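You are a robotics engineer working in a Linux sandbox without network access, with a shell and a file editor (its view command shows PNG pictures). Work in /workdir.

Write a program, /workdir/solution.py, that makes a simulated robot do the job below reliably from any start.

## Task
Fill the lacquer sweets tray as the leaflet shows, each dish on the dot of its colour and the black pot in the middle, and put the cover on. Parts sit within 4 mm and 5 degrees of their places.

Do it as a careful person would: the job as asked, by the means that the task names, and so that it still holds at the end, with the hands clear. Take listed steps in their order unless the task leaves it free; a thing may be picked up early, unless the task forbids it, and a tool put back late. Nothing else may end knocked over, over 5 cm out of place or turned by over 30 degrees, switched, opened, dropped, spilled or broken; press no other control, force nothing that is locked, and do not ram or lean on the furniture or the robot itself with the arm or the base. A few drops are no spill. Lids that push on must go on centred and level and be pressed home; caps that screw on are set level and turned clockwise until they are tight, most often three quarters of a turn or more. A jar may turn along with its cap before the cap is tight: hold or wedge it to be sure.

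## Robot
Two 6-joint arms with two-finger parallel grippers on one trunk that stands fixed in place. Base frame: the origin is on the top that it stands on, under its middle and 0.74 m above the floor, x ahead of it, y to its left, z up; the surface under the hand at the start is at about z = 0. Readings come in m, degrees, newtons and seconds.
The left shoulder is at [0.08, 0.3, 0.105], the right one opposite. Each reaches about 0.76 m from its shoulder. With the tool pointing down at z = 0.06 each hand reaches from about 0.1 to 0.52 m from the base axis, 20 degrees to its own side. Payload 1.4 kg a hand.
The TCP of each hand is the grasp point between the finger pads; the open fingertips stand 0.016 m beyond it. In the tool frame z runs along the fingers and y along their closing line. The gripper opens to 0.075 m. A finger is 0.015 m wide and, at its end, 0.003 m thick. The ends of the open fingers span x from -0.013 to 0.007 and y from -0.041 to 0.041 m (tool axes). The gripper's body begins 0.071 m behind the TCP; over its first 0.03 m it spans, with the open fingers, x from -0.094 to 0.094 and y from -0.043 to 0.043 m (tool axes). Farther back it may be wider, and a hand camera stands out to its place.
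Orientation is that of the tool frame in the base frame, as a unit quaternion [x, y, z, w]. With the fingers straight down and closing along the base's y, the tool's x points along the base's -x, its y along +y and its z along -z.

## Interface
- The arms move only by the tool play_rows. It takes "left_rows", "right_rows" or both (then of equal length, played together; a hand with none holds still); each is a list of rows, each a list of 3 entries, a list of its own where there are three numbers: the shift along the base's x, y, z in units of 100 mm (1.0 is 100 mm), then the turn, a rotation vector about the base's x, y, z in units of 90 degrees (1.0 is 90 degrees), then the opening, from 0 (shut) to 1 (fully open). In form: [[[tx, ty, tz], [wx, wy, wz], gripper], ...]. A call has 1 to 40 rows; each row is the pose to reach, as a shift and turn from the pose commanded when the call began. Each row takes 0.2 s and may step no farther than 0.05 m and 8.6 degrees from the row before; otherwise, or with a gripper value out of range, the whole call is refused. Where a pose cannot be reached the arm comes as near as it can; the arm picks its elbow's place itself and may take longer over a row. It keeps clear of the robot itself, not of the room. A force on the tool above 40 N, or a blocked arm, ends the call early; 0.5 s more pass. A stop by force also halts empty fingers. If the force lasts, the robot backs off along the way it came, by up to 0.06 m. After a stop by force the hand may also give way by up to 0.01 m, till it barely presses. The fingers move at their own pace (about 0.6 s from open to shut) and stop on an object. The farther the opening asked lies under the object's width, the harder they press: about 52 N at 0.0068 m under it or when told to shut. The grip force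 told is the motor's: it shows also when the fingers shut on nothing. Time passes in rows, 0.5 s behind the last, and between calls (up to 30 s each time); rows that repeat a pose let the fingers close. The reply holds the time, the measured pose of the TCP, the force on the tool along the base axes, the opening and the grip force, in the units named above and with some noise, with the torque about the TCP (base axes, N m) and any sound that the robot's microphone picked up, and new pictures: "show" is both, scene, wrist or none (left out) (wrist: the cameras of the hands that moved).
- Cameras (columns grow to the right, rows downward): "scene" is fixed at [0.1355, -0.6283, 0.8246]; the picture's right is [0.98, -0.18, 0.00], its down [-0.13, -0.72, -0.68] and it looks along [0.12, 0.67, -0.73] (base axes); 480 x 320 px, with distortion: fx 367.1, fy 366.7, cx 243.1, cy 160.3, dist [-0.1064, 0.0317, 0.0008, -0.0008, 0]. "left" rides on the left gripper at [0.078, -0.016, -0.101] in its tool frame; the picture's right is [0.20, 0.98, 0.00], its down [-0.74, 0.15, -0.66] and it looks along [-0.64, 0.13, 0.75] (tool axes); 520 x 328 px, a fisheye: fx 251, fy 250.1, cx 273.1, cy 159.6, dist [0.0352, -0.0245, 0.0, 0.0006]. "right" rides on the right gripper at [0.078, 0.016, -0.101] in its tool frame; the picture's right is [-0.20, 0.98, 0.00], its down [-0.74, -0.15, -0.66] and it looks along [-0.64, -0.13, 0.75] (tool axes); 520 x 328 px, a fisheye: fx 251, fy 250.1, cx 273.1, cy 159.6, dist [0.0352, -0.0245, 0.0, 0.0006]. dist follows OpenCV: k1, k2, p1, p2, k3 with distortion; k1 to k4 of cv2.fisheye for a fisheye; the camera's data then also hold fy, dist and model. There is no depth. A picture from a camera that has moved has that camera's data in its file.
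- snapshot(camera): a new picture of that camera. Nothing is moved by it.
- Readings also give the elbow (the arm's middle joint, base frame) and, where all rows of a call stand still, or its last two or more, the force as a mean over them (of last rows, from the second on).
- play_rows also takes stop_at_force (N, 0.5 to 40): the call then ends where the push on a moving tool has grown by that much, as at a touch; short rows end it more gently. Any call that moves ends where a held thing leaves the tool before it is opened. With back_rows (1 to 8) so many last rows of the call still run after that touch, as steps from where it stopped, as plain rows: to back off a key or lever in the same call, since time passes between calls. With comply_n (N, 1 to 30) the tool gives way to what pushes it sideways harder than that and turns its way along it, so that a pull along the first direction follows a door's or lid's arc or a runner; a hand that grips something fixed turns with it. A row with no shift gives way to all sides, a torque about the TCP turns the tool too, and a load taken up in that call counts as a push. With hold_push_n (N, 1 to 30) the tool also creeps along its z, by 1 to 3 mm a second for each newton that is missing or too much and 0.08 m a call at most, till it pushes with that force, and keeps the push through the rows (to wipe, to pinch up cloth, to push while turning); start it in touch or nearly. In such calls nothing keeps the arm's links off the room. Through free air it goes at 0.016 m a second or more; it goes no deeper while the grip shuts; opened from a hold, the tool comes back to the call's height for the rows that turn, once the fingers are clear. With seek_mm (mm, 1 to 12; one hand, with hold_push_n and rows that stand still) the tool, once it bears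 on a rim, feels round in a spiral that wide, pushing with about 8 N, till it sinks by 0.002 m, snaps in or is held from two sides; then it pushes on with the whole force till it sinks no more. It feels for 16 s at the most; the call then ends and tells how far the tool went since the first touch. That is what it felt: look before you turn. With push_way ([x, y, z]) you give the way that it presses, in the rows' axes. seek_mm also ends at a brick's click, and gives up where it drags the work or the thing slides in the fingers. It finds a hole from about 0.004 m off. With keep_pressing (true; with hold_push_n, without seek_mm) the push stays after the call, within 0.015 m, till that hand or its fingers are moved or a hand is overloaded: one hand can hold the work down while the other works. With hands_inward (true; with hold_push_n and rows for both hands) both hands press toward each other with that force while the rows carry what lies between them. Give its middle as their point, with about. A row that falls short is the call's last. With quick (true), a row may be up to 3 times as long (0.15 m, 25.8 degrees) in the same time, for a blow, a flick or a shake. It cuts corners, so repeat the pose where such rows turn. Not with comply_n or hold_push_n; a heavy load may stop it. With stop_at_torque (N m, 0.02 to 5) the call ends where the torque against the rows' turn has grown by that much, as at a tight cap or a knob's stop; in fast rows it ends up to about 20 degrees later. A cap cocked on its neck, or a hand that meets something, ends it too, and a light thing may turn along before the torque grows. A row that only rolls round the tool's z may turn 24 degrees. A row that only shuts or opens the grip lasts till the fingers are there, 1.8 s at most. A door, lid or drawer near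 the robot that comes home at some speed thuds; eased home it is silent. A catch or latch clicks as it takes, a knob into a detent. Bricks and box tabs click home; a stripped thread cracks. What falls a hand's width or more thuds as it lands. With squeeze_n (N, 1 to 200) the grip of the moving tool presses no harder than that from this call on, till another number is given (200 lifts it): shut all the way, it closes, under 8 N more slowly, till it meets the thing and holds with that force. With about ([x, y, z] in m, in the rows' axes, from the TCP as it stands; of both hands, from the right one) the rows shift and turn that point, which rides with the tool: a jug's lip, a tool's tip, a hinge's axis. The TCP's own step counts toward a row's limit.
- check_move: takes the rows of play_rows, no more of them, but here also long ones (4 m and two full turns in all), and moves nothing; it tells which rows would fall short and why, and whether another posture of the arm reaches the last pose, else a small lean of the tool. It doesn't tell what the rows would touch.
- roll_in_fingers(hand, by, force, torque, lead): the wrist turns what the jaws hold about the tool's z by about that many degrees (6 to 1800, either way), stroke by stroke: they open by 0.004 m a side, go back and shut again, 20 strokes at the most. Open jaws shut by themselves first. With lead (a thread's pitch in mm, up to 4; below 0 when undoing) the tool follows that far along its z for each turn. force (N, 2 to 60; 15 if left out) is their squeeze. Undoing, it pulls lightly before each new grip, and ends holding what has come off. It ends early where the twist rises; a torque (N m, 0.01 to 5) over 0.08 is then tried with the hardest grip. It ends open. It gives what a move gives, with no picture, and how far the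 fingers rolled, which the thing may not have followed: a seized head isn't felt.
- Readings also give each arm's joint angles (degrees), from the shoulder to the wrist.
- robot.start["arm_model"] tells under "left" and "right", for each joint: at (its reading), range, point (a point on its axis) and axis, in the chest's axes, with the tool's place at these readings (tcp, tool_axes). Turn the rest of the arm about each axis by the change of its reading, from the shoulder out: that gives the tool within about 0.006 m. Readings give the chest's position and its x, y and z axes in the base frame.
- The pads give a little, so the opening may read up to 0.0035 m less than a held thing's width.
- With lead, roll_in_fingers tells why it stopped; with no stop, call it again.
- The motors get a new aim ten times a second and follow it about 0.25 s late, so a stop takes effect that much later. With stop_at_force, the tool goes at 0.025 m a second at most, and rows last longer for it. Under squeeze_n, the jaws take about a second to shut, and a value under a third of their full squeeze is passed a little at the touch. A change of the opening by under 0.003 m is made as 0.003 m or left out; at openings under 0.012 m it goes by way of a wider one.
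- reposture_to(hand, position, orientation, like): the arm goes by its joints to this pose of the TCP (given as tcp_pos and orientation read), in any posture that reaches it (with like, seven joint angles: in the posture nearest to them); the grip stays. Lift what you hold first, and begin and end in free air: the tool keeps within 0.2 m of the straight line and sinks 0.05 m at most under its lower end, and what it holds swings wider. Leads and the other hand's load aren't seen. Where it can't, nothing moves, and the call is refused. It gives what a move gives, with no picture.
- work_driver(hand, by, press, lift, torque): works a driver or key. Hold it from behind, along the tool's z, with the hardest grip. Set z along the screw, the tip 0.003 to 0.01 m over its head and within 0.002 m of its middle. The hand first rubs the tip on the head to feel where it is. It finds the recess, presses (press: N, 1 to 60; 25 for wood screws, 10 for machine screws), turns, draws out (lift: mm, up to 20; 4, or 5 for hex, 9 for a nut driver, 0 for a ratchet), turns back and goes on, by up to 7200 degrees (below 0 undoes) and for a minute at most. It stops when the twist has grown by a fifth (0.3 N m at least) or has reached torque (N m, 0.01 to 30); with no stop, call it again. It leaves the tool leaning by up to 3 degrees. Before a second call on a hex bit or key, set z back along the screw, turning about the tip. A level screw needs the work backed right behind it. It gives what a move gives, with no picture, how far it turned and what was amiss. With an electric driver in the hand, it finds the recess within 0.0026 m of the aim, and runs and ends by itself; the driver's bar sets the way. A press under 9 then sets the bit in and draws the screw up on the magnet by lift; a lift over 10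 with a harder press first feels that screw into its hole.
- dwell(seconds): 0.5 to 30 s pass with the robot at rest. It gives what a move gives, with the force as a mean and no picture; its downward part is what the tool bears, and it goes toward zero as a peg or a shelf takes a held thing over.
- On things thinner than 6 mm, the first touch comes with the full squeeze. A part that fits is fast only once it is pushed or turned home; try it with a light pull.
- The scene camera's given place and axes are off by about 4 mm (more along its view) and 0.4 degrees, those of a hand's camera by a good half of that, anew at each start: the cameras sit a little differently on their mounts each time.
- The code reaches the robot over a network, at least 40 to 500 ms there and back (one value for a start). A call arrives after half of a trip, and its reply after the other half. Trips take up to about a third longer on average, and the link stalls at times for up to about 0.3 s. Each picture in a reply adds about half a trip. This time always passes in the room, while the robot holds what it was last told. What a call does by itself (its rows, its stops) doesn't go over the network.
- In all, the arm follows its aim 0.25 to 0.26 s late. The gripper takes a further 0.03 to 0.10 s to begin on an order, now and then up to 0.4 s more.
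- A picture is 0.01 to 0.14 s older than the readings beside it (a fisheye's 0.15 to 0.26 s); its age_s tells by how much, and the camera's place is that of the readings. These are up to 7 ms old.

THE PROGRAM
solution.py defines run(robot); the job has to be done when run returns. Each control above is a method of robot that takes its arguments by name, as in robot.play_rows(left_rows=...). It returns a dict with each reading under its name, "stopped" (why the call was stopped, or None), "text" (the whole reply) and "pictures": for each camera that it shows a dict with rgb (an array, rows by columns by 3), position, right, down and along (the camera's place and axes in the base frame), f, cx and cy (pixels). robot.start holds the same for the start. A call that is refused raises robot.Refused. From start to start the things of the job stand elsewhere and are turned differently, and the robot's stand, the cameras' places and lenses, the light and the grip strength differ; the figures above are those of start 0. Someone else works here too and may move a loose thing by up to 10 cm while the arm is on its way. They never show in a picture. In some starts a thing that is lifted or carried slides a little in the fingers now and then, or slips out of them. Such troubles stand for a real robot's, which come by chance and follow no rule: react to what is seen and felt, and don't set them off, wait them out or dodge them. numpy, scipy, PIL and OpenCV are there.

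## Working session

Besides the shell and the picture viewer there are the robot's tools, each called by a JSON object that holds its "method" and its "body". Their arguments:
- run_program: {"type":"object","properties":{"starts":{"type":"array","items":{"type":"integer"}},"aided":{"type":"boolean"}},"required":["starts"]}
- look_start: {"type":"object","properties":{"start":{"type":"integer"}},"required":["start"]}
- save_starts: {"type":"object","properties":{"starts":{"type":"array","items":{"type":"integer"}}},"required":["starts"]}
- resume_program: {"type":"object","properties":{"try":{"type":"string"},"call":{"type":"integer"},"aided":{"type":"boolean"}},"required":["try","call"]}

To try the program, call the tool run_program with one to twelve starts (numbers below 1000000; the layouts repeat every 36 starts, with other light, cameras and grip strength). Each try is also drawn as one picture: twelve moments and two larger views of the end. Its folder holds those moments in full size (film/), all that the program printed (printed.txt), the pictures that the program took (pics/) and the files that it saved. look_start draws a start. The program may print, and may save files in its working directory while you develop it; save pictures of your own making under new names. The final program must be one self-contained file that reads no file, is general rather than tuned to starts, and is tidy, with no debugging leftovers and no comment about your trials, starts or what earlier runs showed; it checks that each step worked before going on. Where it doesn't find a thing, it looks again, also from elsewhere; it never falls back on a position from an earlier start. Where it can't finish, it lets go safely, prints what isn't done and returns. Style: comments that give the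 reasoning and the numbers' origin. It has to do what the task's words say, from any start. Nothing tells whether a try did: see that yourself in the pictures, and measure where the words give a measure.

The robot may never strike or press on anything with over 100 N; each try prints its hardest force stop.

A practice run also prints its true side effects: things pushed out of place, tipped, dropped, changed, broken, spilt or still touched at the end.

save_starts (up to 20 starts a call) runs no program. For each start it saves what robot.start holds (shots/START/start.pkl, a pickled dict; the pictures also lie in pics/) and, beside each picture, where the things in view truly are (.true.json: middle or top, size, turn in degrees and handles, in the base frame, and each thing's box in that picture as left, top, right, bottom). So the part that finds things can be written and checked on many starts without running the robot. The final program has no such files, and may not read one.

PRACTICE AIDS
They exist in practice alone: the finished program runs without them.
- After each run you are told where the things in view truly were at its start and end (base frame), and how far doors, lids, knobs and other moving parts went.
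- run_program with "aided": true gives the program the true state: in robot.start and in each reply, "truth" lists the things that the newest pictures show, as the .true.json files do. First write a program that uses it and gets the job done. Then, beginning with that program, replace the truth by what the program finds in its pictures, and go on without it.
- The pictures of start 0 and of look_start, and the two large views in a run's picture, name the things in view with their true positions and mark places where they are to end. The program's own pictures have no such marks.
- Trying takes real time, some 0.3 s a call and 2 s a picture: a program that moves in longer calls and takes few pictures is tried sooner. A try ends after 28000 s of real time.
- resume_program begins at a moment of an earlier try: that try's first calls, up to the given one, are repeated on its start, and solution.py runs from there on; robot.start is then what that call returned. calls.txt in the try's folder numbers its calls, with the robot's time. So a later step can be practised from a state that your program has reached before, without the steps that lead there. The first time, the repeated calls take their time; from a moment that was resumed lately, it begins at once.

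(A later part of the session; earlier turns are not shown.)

```bash
cd /workdir && ls -la . parts && cat parts/10_geom.py parts/15_kin.py
```

```text
.:
total 448
drwxr-xr-x  9 agent agent   4096 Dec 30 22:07 .
drwxr-xr-x 22 root  root    4096 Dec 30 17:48 ..
-rw-r--r--  1 agent agent   1229 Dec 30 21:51 dev.py
-rw-r--r--  1 agent agent   3276 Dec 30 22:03 dims.py
-rw-r--r--  1 agent agent 124293 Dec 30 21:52 fits.pkl
-rw-r--r--  1 agent agent  19604 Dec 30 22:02 fits_cover.pkl
-rw-r--r--  1 agent agent  58936 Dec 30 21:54 fits_dish.pkl
-rw-r--r--  1 agent agent  11164 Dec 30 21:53 fits_pot.pkl
-rw-r--r--  1 agent agent 126367 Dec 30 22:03 fits_tray.pkl
-rw-r--r--  1 agent agent    607 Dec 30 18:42 mont.py
drwxr-xr-x  2 agent agent   4096 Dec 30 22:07 parts
drwxr-xr-x  2 agent agent   4096 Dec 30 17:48 pics
drwxr-xr-x 20 agent agent   4096 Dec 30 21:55 runs
drwxr-xr-x 38 agent agent   4096 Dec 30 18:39 shots
-rw-r--r--  1 agent agent   2047 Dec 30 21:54 solution.py
drwxr-xr-x  3 agent agent   4096 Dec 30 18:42 src
drwxr-xr-x  3 agent agent   4096 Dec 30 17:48 start0
-rw-r--r--  1 agent agent   1357 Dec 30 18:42 t1.py
-rw-r--r--  1 agent agent    502 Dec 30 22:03 t10.py
-rw-r--r--  1 agent agent   1294 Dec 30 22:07 t11.py
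-rw-r--r--  1 agent agent   2470 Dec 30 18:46 t2.py
-rw-r--r--  1 agent agent   1286 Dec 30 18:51 t3.py
-rw-r--r--  1 agent agent   1464 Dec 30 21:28 t4.py
-rw-r--r--  1 agent agent   1102 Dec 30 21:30 t5.py
-rw-r--r--  1 agent agent    477 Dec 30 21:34 t6.py
-rw-r--r--  1 agent agent   1464 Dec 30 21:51 t7.py
-rw-r--r--  1 agent agent   1934 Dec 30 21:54 t8.py
-rw-r--r--  1 agent agent   1484 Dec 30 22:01 t9.py
-rw-r--r--  1 agent agent   1722 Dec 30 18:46 trayT.pkl
-rw-r--r--  1 agent agent    191 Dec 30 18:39 truthlib.py
drwxr-xr-x  2 agent agent   4096 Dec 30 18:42 v

parts:
total 64
drwxr-xr-x 2 agent agent  4096 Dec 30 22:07 .
drwxr-xr-x 9 agent agent  4096 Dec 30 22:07 ..
-rw-r--r-- 1 agent agent  3443 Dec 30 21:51 10_geom.py
-rw-r--r-- 1 agent agent  2100 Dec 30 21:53 15_kin.py
-rw-r--r-- 1 agent agent 10475 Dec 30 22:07 20_shapes.py
-rw-r--r-- 1 agent agent 14307 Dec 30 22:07 30_vision.py
-rw-r--r-- 1 agent agent  3779 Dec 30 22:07 40_estimate.py
-rw-r--r-- 1 agent agent  6394 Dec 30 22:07 50_arm.py
-rw-r--r-- 1 agent agent  7891 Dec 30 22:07 60_world.py
import itertools

import cv2
import numpy as np
from scipy.spatial import ConvexHull
from scipy.spatial.transform import Rotation

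# ---------------------------------------------------------------- geometry
# Poses are 4 x 4 matrices; lengths are in metres and angles in radians.

DEG = np.pi / 180
UP = np.array([0.0, 0.0, 1.0])


def rot_x(a):
    c, s = np.cos(a), np.sin(a)
    return np.array([[1, 0, 0, 0], [0, c, -s, 0], [0, s, c, 0], [0, 0, 0, 1.0]])


def rot_y(a):
    c, s = np.cos(a), np.sin(a)
    return np.array([[c, 0, s, 0], [0, 1, 0, 0], [-s, 0, c, 0], [0, 0, 0, 1.0]])


def rot_z(a):
    c, s = np.cos(a), np.sin(a)
    return np.array([[c, -s, 0, 0], [s, c, 0, 0], [0, 0, 1, 0], [0, 0, 0, 1.0]])


def shift(x=0.0, y=0.0, z=0.0):
    return np.array([[1, 0, 0, x], [0, 1, 0, y], [0, 0, 1, z], [0, 0, 0, 1.0]])


def inv(T):
    out = np.eye(4)
    out[:3, :3] = T[:3, :3].T
    out[:3, 3] = -T[:3, :3].T @ T[:3, 3]
    return out


def to_pose(v):
    """Pose (or stack of poses) from [rotation vector, shift]."""
    v = np.asarray(v, float)
    T = np.zeros(v.shape[:-1] + (4, 4))
    T[..., :3, :3] = Rotation.from_rotvec(v[..., :3]).as_matrix()
    T[..., :3, 3], T[..., 3, 3] = v[..., 3:], 1
    return T


def to_vector(T):
    return np.concatenate([Rotation.from_matrix(T[..., :3, :3]).as_rotvec(), T[..., :3, 3]], -1)


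def apply(T, points):
    return points @ np.swapaxes(T[..., :3, :3], -1, -2) + T[..., None, :3, 3]


def unit(v):
    return v / (np.linalg.norm(v, axis=-1, keepdims=True) + 1e-12)


def wrap(a, period=2 * np.pi):
    return (a + period / 2) % period - period / 2


def yaw_of(T):
    return np.arctan2(T[1, 0] - T[0, 1], T[0, 0] + T[1, 1])


def tilt_of(T):
    return np.arccos(np.clip(T[2, 2], -1, 1))


def levelled(T, z=0.0):
    return shift(T[0, 3], T[1, 3], z) @ rot_z(yaw_of(T))


def spread(tilt, yaw, xy, z):
    """Standard deviations of a pose, given in degrees and millimetres."""
    return np.array([tilt * DEG, tilt * DEG, yaw * DEG, xy / 1000, xy / 1000, z / 1000])


def hexagon(apothem):
    a = np.arange(6) * 60 * DEG
    return np.c_[np.cos(a), np.sin(a)] * apothem / np.cos(30 * DEG)


def at_height(outline, z):
    return np.c_[outline, np.full(len(outline), z)]


class Solid:
    """A convex solid, for sight lines and clearances."""

    def __init__(self, corners):
        self.corners = np.array(corners, float)
        planes = ConvexHull(self.corners).equations
        self.planes = planes[np.unique(planes.round(5) + 0.0, axis=0, return_index=True)[1]]

    def distance(self, points):
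        """Distance from the solid, negative inside; too small near corners, which is safe."""
        return (points @ self.planes[:, :3].T + self.planes[:, 3]).max(-1)

    def hides(self, eye, points, margin):
        """Which sight lines from the eye to the points pass through the solid."""
        a = self.planes[:, :3] @ eye + self.planes[:, 3] - margin
        b = points @ self.planes[:, :3].T + self.planes[:, 3] - margin
        t = a / np.where(np.abs(a - b) < 1e-12, 1e-12, a - b)
        enters = np.where((a > 0) & (b <= 0), t, 0).max(-1)
        leaves = np.where((a <= 0) & (b > 0), t, 1).min(-1)
        return (enters < leaves) & ~((a > 0) & (b > 0)).any(-1)


def prism(outline, bottom, top):
    return Solid(np.vstack([at_height(outline, bottom), at_height(outline, top)]))


def box(x, y, z):
    return Solid(list(itertools.product(x, y, z)))


# ---------------------------------------------------------------- the arms
# Link lengths are those of robot.start["arm_model"]. Joints here: base yaw, shoulder, elbow,
# wrist pitch, wrist side-swing and roll, the last two being zero with the tool in the arm's plane.

HANDS = ("left", "right")
SIDE = {"left": 1, "right": -1}
UPPER, FOREARM, WRIST, HAND, CRANK, SHOULDER = 0.264, 0.2522, 0.0739, 0.1664, 0.0439, 0.020
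ELBOW_BEND = 13.76 * DEG
DOWN = rot_y(np.pi)  # the tool pointing down, with its camera toward -x
# The joints' ranges less a margin for corrections; the elbow also stays short of straight.
LOWEST = np.array([-135, -80, 24, -86, -80, -116]) * DEG
HIGHEST = np.array([135, 112, 168, 87, 80, 116]) * DEG


def foot(hand):
    return np.array([0.06, 0.3 * SIDE[hand], 0.105])


def links(hand, q):
    """Frames at the shoulder, the elbow, the wrist's pitch joint, its cross point and the TCP."""
    shoulder = shift(*foot(hand)) @ rot_z(q[0]) @ shift(SHOULDER)
    elbow = shoulder @ rot_y(q[1]) @ shift(z=UPPER)
    wrist = elbow @ rot_y(q[2] - ELBOW_BEND) @ shift(z=FOREARM)
    cross = wrist @ rot_y(q[3] + ELBOW_BEND) @ shift(z=WRIST)
    return shoulder, elbow, wrist, cross, cross @ rot_x(q[4]) @ rot_z(q[5]) @ shift(CRANK, 0, HAND)


def forward(hand, q):
    return links(hand, q)[-1]


def joints(hand, T):
    """Elbow-up joint angles for a tool pose; beyond the arm's length they leave it straight."""
    w = T[:3, 3] - T[:3, :3] @ [CRANK, 0, HAND] - foot(hand)
    yaw = np.arctan2(w[1], w[0])
    M = rot_z(-yaw) @ T
    pitch = np.arctan2(M[0, 2], M[2, 2]) % (2 * np.pi)
    r, z = np.hypot(w[0], w[1]) - SHOULDER - WRIST * np.sin(pitch), w[2] - WRIST * np.cos(pitch)
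    bend = np.arccos(np.clip((r * r + z * z - UPPER ** 2 - FOREARM ** 2) / (2 * UPPER * FOREARM), -1, 1))
    shoulder = np.arctan2(r, z) - np.arctan2(FOREARM * np.sin(bend), UPPER + FOREARM * np.cos(bend))
    elbow = bend + ELBOW_BEND
    return np.array([yaw, shoulder, elbow, pitch - shoulder - elbow,
                     -np.arcsin(np.clip(M[1, 2], -1, 1)), np.arctan2(M[1, 0], M[1, 1])])
```

```bash
cd /workdir && cat parts/20_shapes.py parts/30_vision.py
```

```text
# ---------------------------------------------------------------- the parts
# Every part's frame lies in the middle of its underside. A hexagon has corners on its x axis,
# and a dish has its long side toward +y. Sizes are measured from close views of the parts.

DOTS = ["red", "yellow", "green", "orange", "blue", "white"]  # anticlockwise from the tray's +y
STEPS = ["yellow", "red", "orange", "green", "white", "blue", "pot", "cover"]  # the leaflet's order
FLOOR = 0.007        # top of the tray's plate; the dishes, the pot and the cover all stand on it
RIM_TOP = 0.0233
DOT_CIRCLE = 0.0582  # from the tray's middle to a dot, which is also the middle of its dish
DISH_TOP, POT_TOP, COVER_TOP, KNOB_TOP = 0.036, 0.056, 0.064, 0.090

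COLOURS = DOTS + ["black", "table", "gold", "light", "none"]


def dish_outline(inset=0.0):
    """94 x 56 mm, with sides at 60 degrees."""
    y, slope = 0.028 - inset, np.tan(30 * DEG)
    middle = 0.047 - 0.028 * slope - inset / np.cos(30 * DEG)
    return np.array([[middle + y * slope, y], [-middle - y * slope, y],
                     [-middle + y * slope, -y], [middle - y * slope, -y]])


def sides(outline):
    """Ends and outward normal of each side of an anticlockwise outline."""
    for a, b in zip(outline, np.roll(outline, -1, 0)):
        yield a, b, unit(np.array([b[1] - a[1], a[0] - b[0], 0.0]))


def along(a, b, step, trim=0.0):
    length = np.linalg.norm(b - a)
    count = max(1, int(round((length - 2 * trim) / step)))
    t = (trim + (np.arange(count) + 0.5) / count * (length - 2 * trim)) / length
    return a + t[:, None] * (b - a)


class Samples:
    """Points on a part's surface, each with the colour that belongs there. A point shows only
    where its `front` faces the eye and its `back`, if it has one, faces away."""

    def __init__(self):
        self.columns = {}

    def add(self, points, colour, weight=1.0, front=UP, back=(0, 0, 0), way=UP, side=UP):
        n = len(points)
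        new = dict(point=points, colour=np.full(n, COLOURS.index(colour)), weight=np.full(n, weight))
        for name, vector in dict(front=front, back=back, way=way, side=side).items():
            new[name] = np.broadcast_to(np.array(vector, float), (n, 3))
        for name, values in new.items():
            self.columns[name] = np.concatenate([self.columns.get(name, values[:0]), values])

    def __getitem__(self, name):
        return self.columns[name]

    def facing(self, eye):
        """Cosine between each front and its sight line; zero where the point does not show."""
        sight = unit(eye[..., None, :] - self["point"])
        shows = (sight * self["back"]).sum(-1) <= 0
        return np.maximum((sight * self["front"]).sum(-1), 0) * shows


class Shape:
    """What a part looks like. Patches (colours on it) and the halo (table around it) find it
    roughly; edges, each with a known colour on one side, then place it to a fraction of a pixel."""

    def __init__(self, outline, height, turns, step):
        self.outline, self.height, self.turns, self.step = outline, height, turns, step
        self.radius = np.linalg.norm(outline, axis=1).max()
        self.solids = [prism(outline, 0, height)]  # what must not be hit
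        self.screens = list(self.solids)           # what cannot be seen through
        self.twins = [np.eye(4)]                   # poses in which it looks nearly the same
        self.patches, self.halo, self.edges = Samples(), Samples(), Samples()

    def line(self, a, b, colour, side, **kind):
        self.edges.add(along(a, b, self.step, 0.002), colour, way=unit(b - a), side=side, **kind)

    def border(self, outline, z, colour, inward, weight=1.0):
        """Edges all round an outline, with the colour inside or outside of it."""
        for a, b, normal in sides(outline):
            self.line(np.r_[a, z], np.r_[b, z], colour, -normal if inward else normal, weight=weight)

    def band(self, outline, z, colour, weight=1.0):
        for a, b, _ in sides(outline):
            self.patches.add(along(np.r_[a, z], np.r_[b, z], 3 * self.step), colour, weight)

    def walls(self, top, colour, levels=(0.3, 0.7), foot=0.5):
        """Upright walls on the outline. Their feet lie in shadow and so count less."""
        faces = list(sides(self.outline))
        for i, (a, b, normal) in enumerate(faces):
            a0, b0, a1, b1 = np.r_[a, 0], np.r_[b, 0], np.r_[a, top], np.r_[b, top]
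            way, gap = unit(b0 - a0), 0.005 * normal
            self.line(a1, b1, colour, -normal, back=normal)
            self.line(a1, b1, "light", -normal, front=normal, weight=0.5)
            self.line(a0, b0, colour, UP, front=normal, weight=foot)
            for low, high, inward, other in ((a0, a1, way, faces[i - 1][2]),
                                             (b0, b1, -way, faces[(i + 1) % len(faces)][2])):
                self.line(low, high, colour, inward, front=normal, back=other, weight=0.7)
            for level in levels:
                points = along(a0, b0, 3 * self.step) + level * top * UP
                self.patches.add(points, colour, front=normal)
            self.halo.add(along(a1, b1, 3 * self.step) + gap, colour, back=normal)
            self.halo.add(along(a0, b0, 3 * self.step) + gap, colour, back=-normal)


def ring_solids(section):
    """A hexagonal ring as six solids, from its section's (apothem, height) corners."""
    return [Solid([(*corner * apothem, z) for corner in (a, b) for apothem, z in section])
            for a, b, _ in sides(hexagon(1.0))]


def dish_shape(colour):
    shape = Shape(dish_outline(), DISH_TOP, 1, 0.003)
    # It is a triangle with one corner cut off, so a third of a turn nearly matches.
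    shape.twins = [shift(y=0.001) @ rot_z(a * DEG) @ shift(y=-0.001) for a in (0, 120, 240)]
    shape.walls(DISH_TOP, colour)
    shape.border(dish_outline(0.0028), DISH_TOP, colour, inward=False)  # the rim's inner edge
    shape.band(dish_outline(0.0014), DISH_TOP, colour)
    shape.band(dish_outline(0.012), DISH_TOP, "none")  # sweets: anything but table or dish
    return shape


def pot_shape():
    shape = Shape(hexagon(0.025), POT_TOP, 6, 0.003)
    shape.walls(POT_TOP, "black", levels=(0.2, 0.5, 0.8))
    shape.band(hexagon(0.012), POT_TOP, "red", 2.0)  # the melon seeds
    return shape


def cover_shape():
    shape = Shape(hexagon(0.0985), COVER_TOP, 6, 0.006)
    shape.walls(COVER_TOP, "red", foot=0.3)
    shape.border(hexagon(0.080), COVER_TOP, "red", inward=False)  # the window
    shape.band(hexagon(0.090), COVER_TOP, "red", 2.0)
    shape.patches.add(at_height(hexagon(0.005), KNOB_TOP), "gold", 2.0)
    for a, b, _ in sides(hexagon(0.060)):
        shape.halo.add(along(np.r_[a, COVER_TOP], np.r_[b, COVER_TOP], 0.02), "red")
    knob = prism(hexagon(0.012), COVER_TOP, KNOB_TOP)
    shape.solids.append(knob)
    shape.screens = [knob] + ring_solids([(0.093, 0), (0.0985, 0), (0.0985, COVER_TOP), (0.080, COVER_TOP)])
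    return shape


def tray_shape(filled=()):
    """The tray; for the rough search its dishes, if it has any yet, count as a part of it."""
    shape = Shape(hexagon(0.1028), FLOOR, 1, 0.005)
    shape.solids.append(prism(hexagon(0.0922), FLOOR, RIM_TOP))
    shape.screens = ring_solids(list(itertools.product((0.0892, 0.0908), (FLOOR, RIM_TOP - 0.001))))
    shape.twins = [rot_z(k * 60 * DEG) for k in range(6)]
    skyline = FLOOR + DISH_TOP if filled else RIM_TOP
    for a, b, normal in sides(shape.outline):
        shape.line(np.r_[a, FLOOR], np.r_[b, FLOOR], "red", -normal, back=normal, weight=1.5)
        shape.line(np.r_[a, 0], np.r_[b, 0], "red", UP, front=normal)
        for z, back in ((skyline, normal), (0, -normal)):
            shape.halo.add(along(np.r_[a, z], np.r_[b, z], 0.015) + 0.006 * normal, "red", back=back)
        ledge = along(np.r_[0.95 * a, FLOOR], np.r_[0.95 * b, FLOOR], 0.015)
        shape.patches.add(ledge, "red", 0.7, back=-normal - 0.3 * UP)
    # The rim has a gold cap shaped like a steep roof: two eaves and a ridge.
    for a, b, normal in sides(hexagon(1.0)):
        for sign, apothem in ((-1, 0.0880), (1, 0.0923)):
            roof, other = (unit(s * normal + 0.45 * UP) for s in (sign, -sign))
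            uphill = UP - 0.45 * sign * normal
            eave = 0.0184 - 0.0006 * sign
            shape.line(np.r_[apothem * a, eave], np.r_[apothem * b, eave], "gold", uphill,
                       front=roof, weight=0.6)
            shape.line(np.r_[0.0904 * a, RIM_TOP], np.r_[0.0904 * b, RIM_TOP], "gold", -uphill,
                       front=roof, back=other, weight=0.7)
    angles = np.arange(20) * 18 * DEG
    ring = np.c_[np.cos(angles), np.sin(angles), 0 * angles]
    for colour in DOTS:
        place = seat(colour)
        centre = place[:3, 3] + 0.0008 * UP
        if colour in filled:
            for a, b, _ in sides(dish_outline(0.0014)):
                shape.patches.add(apply(place, along(np.r_[a, DISH_TOP], np.r_[b, DISH_TOP], 0.012)), colour)
            continue
        shape.patches.add(centre + 0.006 * ring[::4], colour, 2.0)
        shape.patches.add(centre + 0.021 * ring[::2], "red", 0.5)
        if colour != "red":  # the red dot hardly stands out from the lacquer
            shape.edges.add(centre + 0.0135 * ring, "red", way=np.cross(UP, ring), side=ring)
    return shape


def leaflet_shape():
    """An A3 card leaning back by 27 degrees, with its foot along x and its face toward -y."""
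    shape = Shape(np.array([(-0.21, 0), (0.21, 0), (0.21, 0.193), (-0.21, 0.193)]), 0.265, 1, 0.02)
    top = np.array([0, 0.134, 0.265])
    shape.solids = shape.screens = [Solid([*at_height(shape.outline, 0), top + [0.21, 0, 0], top - [0.21, 0, 0]])]
    face, corner = unit(np.cross([1, 0, 0], top)), np.array([0.21, 0, 0])
    for level in (0.03, 0.25, 0.5, 0.75, 0.97):
        shape.patches.add(along(-corner, corner, 0.02) + level * top, "white", 2.0 if level < 0.1 else 1.0, face)
    shape.halo.add(along(-corner, corner, 0.02) - [0, 0.012, 0], "white")
    for sign in (-1, 1):
        shape.halo.add(along(0 * top, 0.5 * top, 0.02) + sign * 1.07 * corner, "white")
    return shape


def seat(name):
    """Where a part belongs, in the tray's frame."""
    if name in DOTS:
        return rot_z(DOTS.index(name) * 60 * DEG) @ shift(0, DOT_CIRCLE, FLOOR)
    return shift(z=FLOOR)


SHAPES = {colour: dish_shape(colour) for colour in DOTS}
SHAPES.update(pot=pot_shape(), cover=cover_shape(), tray=tray_shape(), leaflet=leaflet_shape())


# ---------------------------------------------------------------- seeing

TABLE_LOW, TABLE_HIGH = np.array([-0.04, -0.72]), np.array([0.74, 0.72])  # where things can stand


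def ramp(value, zero, one):
    return np.clip((value - zero) / (one - zero), 0, 1)


def pick(image, pixels):
    """The image's values at fractional pixel positions."""
    flat = pixels.reshape(-1, 2).astype(np.float32)
    grid = np.zeros((-(-len(flat) // 1024) * 1024, 2), np.float32)  # remap wants a modest 2-D grid
    grid[:len(flat)] = flat
    values = cv2.remap(image, grid.reshape(-1, 1024, 2), None, cv2.INTER_LINEAR)
    return values.reshape(len(grid), -1)[:len(flat)].reshape(pixels.shape[:-1] + image.shape[2:])


def finger(width, sign):
    """One finger in the tool frame: a wedge that leans back toward the wrist's roll axis."""
    corners = [(0.007, 0, 0.016), (-0.003, 0, 0.016), (0.007, 0.003, 0.016), (-0.003, 0.003, 0.016),
               (-0.014, 0, 0.006), (0.022, 0, -0.071), (0.022, 0.019, -0.066),
               (-0.062, 0, -0.062), (-0.045, 0.030, -0.071)]
    return Solid([(x, sign * (width / 2 + y), z) for x, y, z in corners])


class View:
    """One picture, with the camera's pose and a map of how well each pixel matches each colour."""

    TABLE = np.array([100.0, 135.0, 105.0])  # the green top under neutral light
    RAYS = {}

    def __init__(self, picture):
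        self.focus = np.array([picture["f"], picture["fy"]])
        self.centre = np.array([picture["cx"], picture["cy"]])
        self.lens, self.fisheye = np.array(picture["dist"], float), picture["model"] == "fisheye"
        axes = np.array([picture["right"], picture["down"], picture["along"]], float).T
        self.read = shift(*picture["position"])
        self.read[:3, :3] = Rotation.from_matrix(axes).as_matrix()
        self.pose = self.read
        self.hand, self.q = None, None  # the arm that took it, and its joint readings
        self.carried = []               # shape and pose (camera frame) of a part in the fingers
        self.rgb = picture["rgb"].astype(np.float32)
        self.rays = self.pixel_rays()
        self.open = np.ones(self.rgb.shape[:2], np.float32)  # zero where the robot is in the way
        self.open[:3], self.open[-3:], self.open[:, :3], self.open[:, -3:] = 0, 0, 0, 0
        if self.fisheye:
            self.open[self.rays[..., 2] < np.cos(58 * DEG)] = 0  # the lens's dark border

    def project(self, points):
        """Pixels of points in the camera's frame."""
        k = self.lens
        if self.fisheye:
            radius = np.hypot(points[..., 0], points[..., 1]) + 1e-12
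            angle = np.minimum(np.arctan2(radius, points[..., 2]), 1.5)
            s = angle * angle
            bent = angle * (1 + s * (k[0] + s * (k[1] + s * (k[2] + s * k[3]))))
            return points[..., :2] * (bent / radius)[..., None] * self.focus + self.centre
        flat = np.clip(points[..., :2] / np.maximum(points[..., 2:], 1e-3), -1.5, 1.5)
        x, y, s = flat[..., 0], flat[..., 1], (flat ** 2).sum(-1)
        gain = 1 + s * (k[0] + s * (k[1] + s * k[4]))
        return np.stack([x * gain + 2 * k[2] * x * y + k[3] * (s + 2 * x * x),
                         y * gain + 2 * k[3] * x * y + k[2] * (s + 2 * y * y)], -1) * self.focus + self.centre

    def pixel_rays(self):
        key = (*self.focus, *self.centre, *self.lens)
        if key not in self.RAYS:
            height, width = self.rgb.shape[:2]
            pixels = np.dstack(np.meshgrid(np.arange(width), np.arange(height))).reshape(-1, 1, 2)
            K = np.array([[self.focus[0], 0, self.centre[0]], [0, self.focus[1], self.centre[1]], [0, 0, 1]])
            undistort = cv2.fisheye.undistortPoints if self.fisheye else cv2.undistortPoints
            flat = undistort(pixels.astype(float), K, self.lens).reshape(height, width, 2)
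            self.RAYS[key] = unit(np.dstack([flat, np.ones((height, width))]))
        return self.RAYS[key]

    def ground(self, z):
        """Where each pixel's ray meets the level z."""
        rays = self.rays @ self.pose[:3, :3].T
        return self.pose[:2, 3] + rays[..., :2] * (self.pose[2, 3] - z) / np.maximum(-rays[..., 2:], 1e-3)

    def mask(self, solid, T, grow):
        """Pixels covered by a solid at the pose T in the camera's frame."""
        corners = apply(T, solid.corners)
        t = np.linspace(0, 1, 7)[:, None, None, None]
        points = (corners[:, None] * t + corners[None] * (1 - t)).reshape(-1, 3)  # edges look curved
        points = points[points[:, 2] > 0.01]
        covered = np.zeros(self.open.shape, np.uint8)
        if len(points) > 2:
            hull = cv2.convexHull(self.project(points).round().astype(np.int32))
            cv2.fillConvexPoly(covered, hull, 1)
            if grow:
                cv2.polylines(covered, [hull], True, 1, 2 * grow)
        return covered > 0

    def classify(self):
        """Balance the colours on the table, then rate each pixel. Glare only adds white, so
        hue is trusted more than saturation or brightness."""
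        smooth = cv2.GaussianBlur(self.rgb, (0, 0), 0.7)
        ground = self.ground(0)
        on_top = (np.abs(ground - [0.33, 0]) < [0.33, 0.65]).all(-1) & (self.open > 0)
        share = smooth / (smooth.sum(-1, keepdims=True) + 1)
        greenish = (on_top & (share[..., 1] > share[..., 0] + 0.02) & (share[..., 1] > share[..., 2] + 0.03)
                    & (share[..., 0] > 0.24) & (smooth[..., 1] > 45))
        top = np.median(smooth[greenish], 0) if greenish.sum() > 500 else self.TABLE
        gain = (self.TABLE / top).astype(np.float32)
        self.image = smooth * gain
        hsv = cv2.cvtColor(cv2.GaussianBlur(self.rgb, (0, 0), 1.0) * gain, cv2.COLOR_RGB2HSV)
        hue, sat, value = hsv[..., 0], hsv[..., 1], hsv[..., 2] / self.TABLE[1]

        def near(centre, full, none):
            return ramp(np.abs(wrap(hue - centre, 360)), none, full)

        vivid = ramp(sat * value, 0.06, 0.13)
        maps = dict(
            red=near(357, 12, 22) * ramp(sat, 0.15, 0.40) * vivid,
            yellow=near(50, 9, 19) * ramp(sat, 0.25, 0.50) * vivid,
            green=near(140, 25, 40) * ramp(sat, 0.33, 0.52) * vivid,
            orange=near(23, 8, 16) * ramp(sat, 0.25, 0.50) * vivid,
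            blue=near(213, 20, 40) * ramp(sat, 0.25, 0.50) * vivid,
            white=ramp(sat, 0.20, 0.10) * ramp(value, 0.35, 0.55),
            black=ramp(value, 0.45, 0.25) * ramp(sat * value, 0.16, 0.09),
            table=near(128, 25, 45) * ramp(sat, 0.06, 0.14) * ramp(sat, 0.52, 0.38) * ramp(value, 0.2, 0.35),
            gold=near(38, 14, 30) * ramp(sat, 0.25, 0.50) * vivid,
            light=np.log(value + 0.1))
        maps["none"] = 1 - np.maximum(maps["table"], maps["black"] * 0.5)
        self.maps = np.stack([maps[colour] for colour in COLOURS]).astype(np.float32)
        return self

    def rate(self, colour, pixels):
        """How well each pixel matches the colour that goes with it."""
        height, width = self.open.shape
        stacked = np.clip(pixels, 0, [width - 1, height - 1])
        stacked[..., 1] += colour * height
        return pick(self.maps.reshape(-1, width), stacked)

    def shows(self, points, others):
        """Which points (in the camera's frame) are in the picture and not behind other things."""
        shows = pick(self.open, self.project(points)) > 0.99
        for shape, T in others:
            back = inv(T)
            for solid in shape.screens:  # slightly shrunk, so that nothing hides its own edges
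                shows &= ~solid.hides(back[:3, 3], apply(back, points), -0.0003)
        return shows


def match(view, shape, poses):
    """How well a part at each of these poses (camera frame) explains the colours, from 0 to 1.
    Hidden points count as a little evidence against, so that nothing is found where it cannot be seen."""
    eyes = -np.einsum("nij,ni->nj", poses[:, :3, :3], poses[:, :3, 3])
    score = 1
    for samples in (shape.patches, shape.halo):
        pixels = view.project(apply(poses, samples["point"]))
        weight = samples.facing(eyes) * samples["weight"]
        rating, shown = view.rate(samples["colour"], pixels), pick(view.open, pixels)
        if samples is shape.halo:
            rating = 0.5 * (1 - rating) + 0.5 * view.rate(COLOURS.index("table"), pixels)
        score = score * (weight * shown * rating).sum(1) / ((weight * (0.8 * shown + 0.2)).sum(1) + 1e-9)
    return score


def search(view, shape, seeds, scatter, rng):
    """Best pose near the seeds: keep the best, scatter copies of them ever less, and repeat."""
    poses = np.array(seeds)
    for narrowing in (1, 0.7, 0.5, 0.3, 0.2, 0.1):
        copies = poses[rng.integers(len(poses), size=max(500, 2 * len(poses)))]
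        copies[::3] = copies[::3] @ np.array(shape.twins)[rng.integers(len(shape.twins), size=len(copies[::3]))]
        copies = copies @ to_pose(rng.normal(size=(len(copies), 6)) * scatter * narrowing)
        poses = np.concatenate([poses, copies])
        scores = match(view, shape, poses)
        poses = poses[np.argsort(-scores)[:25]]
    return poses[0], scores.max()


class Fit:
    """A pose in the camera's frame, its information matrix (part's frame), the share of the
    visible edges that the picture bears out, and their summed weight."""

    def __init__(self, pose, information, support, amount):
        self.pose, self.information, self.support, self.amount = pose, information, support, amount
        self.match = 0.0

    def merit(self):
        """Colours and edges both have to agree, on enough of the part."""
        return self.match * self.support * min(1.0, self.amount / 40)


def visible_edges(view, group, T, others):
    """The edge points of a group that show: place, pixel, direction and normal in the picture
    (toward the side of known colour), colour and weight."""
    rows, screens = [], list(others) + [(shape, T @ place) for shape, place, _ in group]
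    for shape, place, trust in group:
        edges, P = shape.edges, T @ place
        points, eye = apply(P, edges["point"]), inv(P)[:3, 3]
        facing = edges.facing(eye)
        keep = facing > 0.03
        keep[keep] = view.shows(points[keep], screens)
        pixels = view.project(points[keep])
        way, side = (view.project(points[keep] + 0.001 * edges[name][keep] @ P[:3, :3].T) - pixels
                     for name in ("way", "side"))
        normal = unit(way)[:, ::-1] * [1, -1]
        normal *= np.sign((normal * side).sum(1))[:, None]
        # Glossy walls seen at a grazing angle mirror their surroundings.
        weight = trust * edges["weight"][keep] * ramp(facing[keep], 0, 0.3)
        rows.append((apply(place, edges["point"][keep]), pixels, way, normal, edges["colour"][keep], weight))
    return [np.concatenate(column) for column in zip(*rows)]


def colour_steps(view, pixels, way, normal, colour, reach):
    """Where along each normal the colour changes fastest, and how much each such step looks
    like the edge: it has to be clear and to have the part's colour on the right side."""
    offsets = np.arange(-reach - 2.5, reach + 2.6, 0.5)
    line = pixels[:, None] + offsets[:, None] * normal[:, None]
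    profile = sum(pick(view.image, line + t * way[:, None]) for t in (-1, 0, 1)) / 3
    rating = view.rate(colour[:, None], line)
    step = np.linalg.norm(profile[:, 5:-3] - profile[:, 3:-5], axis=-1)
    left, mid, right = step[:, :-2], step[:, 1:-1], step[:, 2:]
    peak = (mid >= left) & (mid > right)
    where = offsets[5:-5] + 0.25 * (left - right) / np.minimum(left - 2 * mid + right, -1e-6) * peak
    right_way = ramp(rating[:, 9:-1] - rating[:, 1:-9], 0.0, 0.35)
    return where, peak * ramp(mid, 2, 9) * (0.05 + 0.95 * right_way) * pick(view.open, line[:, 5:-5])


def fit_edges(view, group, start, prior, sigma, others=(), reaches=(8, 6, 4, 3, 2.5, 2.5)):
    """Fit a rigid group of (shape, pose in the group, weight) to the picture's edges.

    All colour steps within reach pull on an edge point, nearer ones more, and the reach shrinks
    as the pose settles. `prior` with `sigma` holds what the picture does not tell."""
    T = start
    for reach in reaches:
        points, pixels, way, normal, colour, weight = visible_edges(view, group, T, others)
        if len(points) < 12:
            return Fit(T, np.zeros((6, 6)), 0.0, 0.0)
        where, strength = colour_steps(view, pixels, way, normal, colour, reach)
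        moved = T @ to_pose(1e-4 * np.eye(6))
        slopes = ((view.project(apply(moved, points)) - pixels) * normal).sum(-1).T / 1e-4
        change, pull = np.zeros(6), np.diag(sigma ** -2.0)
        off_prior = to_vector(inv(prior) @ T)
        for width in np.linspace(reach / 2, reach / 3, 4):
            miss = where - (slopes @ change)[:, None]
            belief = strength * np.exp(-0.5 * (miss / width) ** 2)
            belief /= belief.sum(1, keepdims=True) + 0.15
            # Neighbouring points err together, so each counts as good to only 1.5 px.
            information = (slopes.T * weight * belief.sum(1)) @ slopes / 1.5 ** 2
            gradient = slopes.T @ (weight * (belief * where).sum(1)) / 1.5 ** 2
            change = np.linalg.solve(information + pull, gradient - pull @ off_prior)
        T = T @ to_pose(change)
    agrees = (strength * (np.abs(miss) < 1.2)).max(1)
    return Fit(T, information, (agrees * weight).sum() / weight.sum(), (agrees * weight).sum())


def blobs(view, name, ignore):
    """Likely places of a part: for each blob of its colour, the points of the table under it."""
    colour = {"pot": "black", "cover": "red", "tray": "red"}.get(name, name)
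    shape = SHAPES[name]
    ground = view.ground(0.6 * shape.height)
    inside = ((ground > TABLE_LOW) & (ground < TABLE_HIGH)).all(-1)
    mask = (view.maps[COLOURS.index(colour)] > 0.5) & (view.open > 0) & inside & ~ignore
    joined = cv2.morphologyEx(mask.astype(np.uint8), cv2.MORPH_CLOSE, np.ones((5, 5), np.uint8))
    count, labels, stats, _ = cv2.connectedComponentsWithStats(joined)
    found = []
    for label in 1 + np.argsort(-stats[1:, cv2.CC_STAT_AREA])[:5]:
        points = ground[labels == label]
        if len(points) >= 15 and np.ptp(points, axis=0).max() > 0.6 * shape.radius:
            found.append(points)
    return found
```

```bash
cd /workdir && cat parts/40_estimate.py parts/50_arm.py
```

```text
# ---------------------------------------------------------------- where things truly are


class Estimate:
    """Kalman filter over the arms' errors and the places of the things that lie flat on the table.

    The joint readings are off by some degrees, so every fitted part also calibrates the arm that
    saw it. Per arm the state holds constant joint offsets, offsets that hold only near the present
    posture (play and sag), and the camera's slip on its mount; per part x, y and yaw."""

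    STEADY = np.array([1.2, 1.2, 1.2, 1.5, 1.8, 3.5]) * DEG
    PASSING = np.array([0.25, 0.35, 0.35, 0.35, 0.3, 0.3]) * DEG
    SLOTS = {name: 36 + 3 * i for i, name in enumerate(STEPS + ["tray"])}

    def __init__(self, mounts):
        self.mounts = mounts
        arm = np.r_[self.STEADY, self.PASSING, spread(0.25, 0.25, 1.5, 1.5)]
        self.x = np.zeros(36 + 3 * len(self.SLOTS))
        self.P = np.diag(np.r_[arm, arm, np.ones(3 * len(self.SLOTS))] ** 2)
        self.posture = {hand: np.zeros(6) for hand in HANDS}

    def offsets(self, hand, x=None):
        i, x = 18 * HANDS.index(hand), self.x if x is None else x
        return x[i:i + 6] + x[i + 6:i + 12]

    def mount(self, hand, x=None):
        i, x = 18 * HANDS.index(hand), self.x if x is None else x
        return self.mounts[hand] @ to_pose(x[i + 12:i + 18])

    def camera(self, hand, q, x=None):
        return forward(hand, q + self.offsets(hand, x)) @ self.mount(hand, x)

    def part(self, name, x=None):
        i, x = self.SLOTS[name], self.x if x is None else x
        return shift(x[i], x[i + 1]) @ rot_z(x[i + 2])

    def arrive(self, hand, q):
        """The farther the arm has moved, the less of its passing error stays."""
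        kept = 0.9 * np.exp(-np.abs(q - self.posture[hand]).max() / (50 * DEG))
        self.posture[hand] = q
        rows = 18 * HANDS.index(hand) + np.arange(6, 12)
        self.x[rows] *= kept
        self.P[rows] *= kept
        self.P[:, rows] *= kept
        self.P[rows, rows] += (1 - kept ** 2) * self.PASSING ** 2

    def put(self, name, T):
        """Start a part afresh at about this pose."""
        rows = self.SLOTS[name] + np.arange(3)
        self.x[rows] = T[0, 3], T[1, 3], yaw_of(T)
        self.P[rows], self.P[:, rows] = 0, 0
        self.P[rows, rows] = 0.05 ** 2, 0.05 ** 2, 0.3 ** 2

    def observe(self, name, hand, q, fit):
        """Take in a fit, unless it contradicts the state; tell whether it was taken."""
        noise = 4 * np.linalg.inv(fit.information + np.eye(6)) + np.diag(spread(0.4, 0.2, 0.3, 0.4) ** 2)
        if name != "tray":  # small parts give their distance less surely
            sight = unit(inv(fit.pose)[:3, 3])
            noise[3:, 3:] += np.outer(sight, sight) * (0.012 * np.linalg.norm(fit.pose[:3, 3])) ** 2
        seen = fit.pose @ nearest_turn(name, fit.pose, inv(self.camera(hand, q)) @ self.part(name))

        def miss(x):
            return to_vector(inv(seen) @ inv(self.camera(hand, q, x)) @ self.part(name, x))

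        residual, H = miss(self.x), np.zeros((6, len(self.x)))
        for i in np.r_[18 * HANDS.index(hand) + np.arange(18), self.SLOTS[name] + np.arange(3)]:
            H[:, i] = (miss(self.x + 1e-5 * np.eye(len(self.x))[i]) - residual) / 1e-5
        S = H @ self.P @ H.T + noise
        if residual @ np.linalg.solve(S, residual) > 30:  # six degrees of freedom
            return False
        gain = np.linalg.solve(S, H @ self.P).T
        self.x -= gain @ residual
        self.P -= gain @ S @ gain.T
        return True


def nearest_turn(name, T, goal):
    """The turn of a symmetric part that brings its pose T nearest to the goal."""
    period = 2 * np.pi / SHAPES[name].turns
    angle = yaw_of(inv(T) @ goal)
    return rot_z(angle - wrap(angle, period))


# ---------------------------------------------------------------- moving

FULL_OPENING = 0.075


class Setback(Exception):
    """A step did not go as planned; the job looks again and plans anew."""


def read_pose(reply, hand):
    T = shift(*reply[hand + "_tcp_pos"])
    T[:3, :3] = Rotation.from_quat(reply[hand + "_orientation"]).as_matrix()
    return T


def gap(A, B):
    """Distance and angle between two poses."""
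    v = to_vector(inv(A) @ B)
    return np.linalg.norm(v[3:]), np.linalg.norm(v[:3])


def line(A, B):
    """Closely spaced poses along the straight way from A to B."""
    v = to_vector(inv(A) @ B)
    count = int(max(np.linalg.norm(v[3:]) / 0.008, np.linalg.norm(v[:3]) / (2 * DEG))) + 1
    return list(A @ to_pose(np.outer(np.arange(1, count + 1) / count, v)))


def outline_points(solid, step):
    """Points on a solid's edges and across it, for testing clearances."""
    corners = solid.corners
    points = [along(a, b, step) for a, b in itertools.combinations(corners, 2) if np.linalg.norm(b - a) > step]
    points = np.vstack([corners] + points)
    return points[solid.distance(points) > -1e-4]


# The gripper's body with its camera, and the wrist behind it (tool frame).
BODY = np.vstack([outline_points(box((-0.094, 0.098), (-0.046, 0.046), (-0.115, -0.071)), 0.025),
                  outline_points(box((-0.085, -0.005), (-0.04, 0.04), (-0.27, -0.115)), 0.04)])
FINGER = outline_points(finger(0, 1), 0.010)


def finger_points(width):
    one = FINGER + [0, width / 2, 0]
    return np.vstack([one, one * [1, -1, 1]])


class Arm:
    """One arm, addressed in true poses: the estimated joint offsets are taken out of every command."""

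    def __init__(self, robot, hand, estimate):
        self.robot, self.hand, self.estimate = robot, hand, estimate
        self.opening = FULL_OPENING
        self.held = None          # name of the part in the fingers
        self.held_seen = None     # its pose in the camera's frame
        self.trim = np.zeros(6)   # what friction and load need on top of the command
        self.read(robot.start)
        # Rows count from the commanded pose, which is known only after an absolute move.
        self.command = read_pose(robot.start, hand)
        self.command[2, 3] = max(self.command[2, 3], 0.135)
        self.read(robot.reposture_to(hand=hand, position=self.command[:3, 3].tolist(),
                                     orientation=robot.start[hand + "_orientation"]))

    def read(self, reply):
        self.q = joints(self.hand, read_pose(reply, self.hand))
        self.width = reply[self.hand + "_grip_width"]

    def tool(self):
        return forward(self.hand, self.q + self.estimate.offsets(self.hand))

    def grasp(self):
        """The tool's pose in the frame of the part that it holds."""
        return inv(self.estimate.mount(self.hand) @ self.held_seen)

    def slack(self, T):
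        """How far the tightest joint stays inside its range at this pose."""
        q = joints(self.hand, T) - self.estimate.offsets(self.hand)
        return min((q - LOWEST).min(), (HIGHEST - q).min())

    def leaned(self, T, angle):
        """The pose with the fingers swung away from the arm's foot, which is how the wrist's
        short pitch range reaches high or far."""
        x, y = T[:2, 3] - foot(self.hand)[:2]
        heading = rot_z(np.arctan2(y, x))
        out = heading @ rot_y(-angle) @ inv(heading) @ T
        out[:3, 3] = T[:3, 3]
        return out

    def within_reach(self, T, most, slack=0.0):
        """The pose, leaned as little as it takes; None if the most does not do."""
        for angle in np.arange(0, most + 1e-6, 1.5 * DEG):
            leaned = self.leaned(T, angle)
            if self.slack(leaned) >= slack:
                return leaned
        return None

    def play(self, poses, pace=0.03, pause=2, **options):
        """Follow closely spaced true poses at `pace` metres a row; tell why it stopped, if it did."""
        aims, offsets = [self.command], self.trim - self.estimate.offsets(self.hand)
        for T in poses:
            aims += line(aims[-1], forward(self.hand, joints(self.hand, T) + offsets))
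        rows = [self.command]
        for aim, following in zip(aims[1:], aims[2:]):
            distance, angle = gap(rows[-1], following)
            if distance > pace or angle > min(8, 270 * pace) * DEG:
                rows.append(aim)
        rows = rows[1:] + [aims[-1]] * (1 + pause)
        for first in range(0, len(rows), 40):
            batch = rows[first:first + 40]
            steps = [[(10 * (T[:3, 3] - self.command[:3, 3])).tolist(),
                      (to_vector(T @ inv(self.command))[:3] / (90 * DEG)).tolist(),
                      self.opening / FULL_OPENING] for T in batch]
            reply = self.robot.play_rows(**{self.hand + "_rows": steps}, **options)
            self.read(reply)
            self.command = batch[-1]
            if reply["stopped"]:  # a stopped arm is told to stay where it is
                self.command, self.trim = read_pose(reply, self.hand), np.zeros(6)
                return reply["stopped"]
        return None

    def settle(self, goal, tolerance, tries=3):
        """Friction leaves the arm a millimetre or two short: aim beyond until the readings agree."""
        for _ in range(tries):
            distance, angle = gap(self.tool(), goal)
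            if distance < tolerance and angle < tolerance / 0.07:
                break
            error = joints(self.hand, goal) - self.estimate.offsets(self.hand) - self.q
            self.trim = np.clip(self.trim + 0.8 * error, -2 * DEG, 2 * DEG)
            self.play([goal], pause=1)

    def set_opening(self, width, **options):
        self.opening = min(width, FULL_OPENING)
        self.play([], pause=6 if width == 0 else 3, **options)

    def snapshot(self):
        view = View(self.robot.snapshot(camera=self.hand)["pictures"][self.hand])
        view.hand, view.q = self.hand, joints(self.hand, view.read @ inv(self.estimate.mounts[self.hand]))
        self.q = view.q
        self.estimate.arrive(self.hand, view.q)
        view.pose = self.estimate.camera(self.hand, view.q)
        for sign in (-1, 1):
            view.open[view.mask(finger(self.width, sign), inv(self.estimate.mounts[self.hand]), 4)] = 0
        view.open[view.rays[..., 1] > 0.36] = 0  # the gripper's body
        return view.classify()
```

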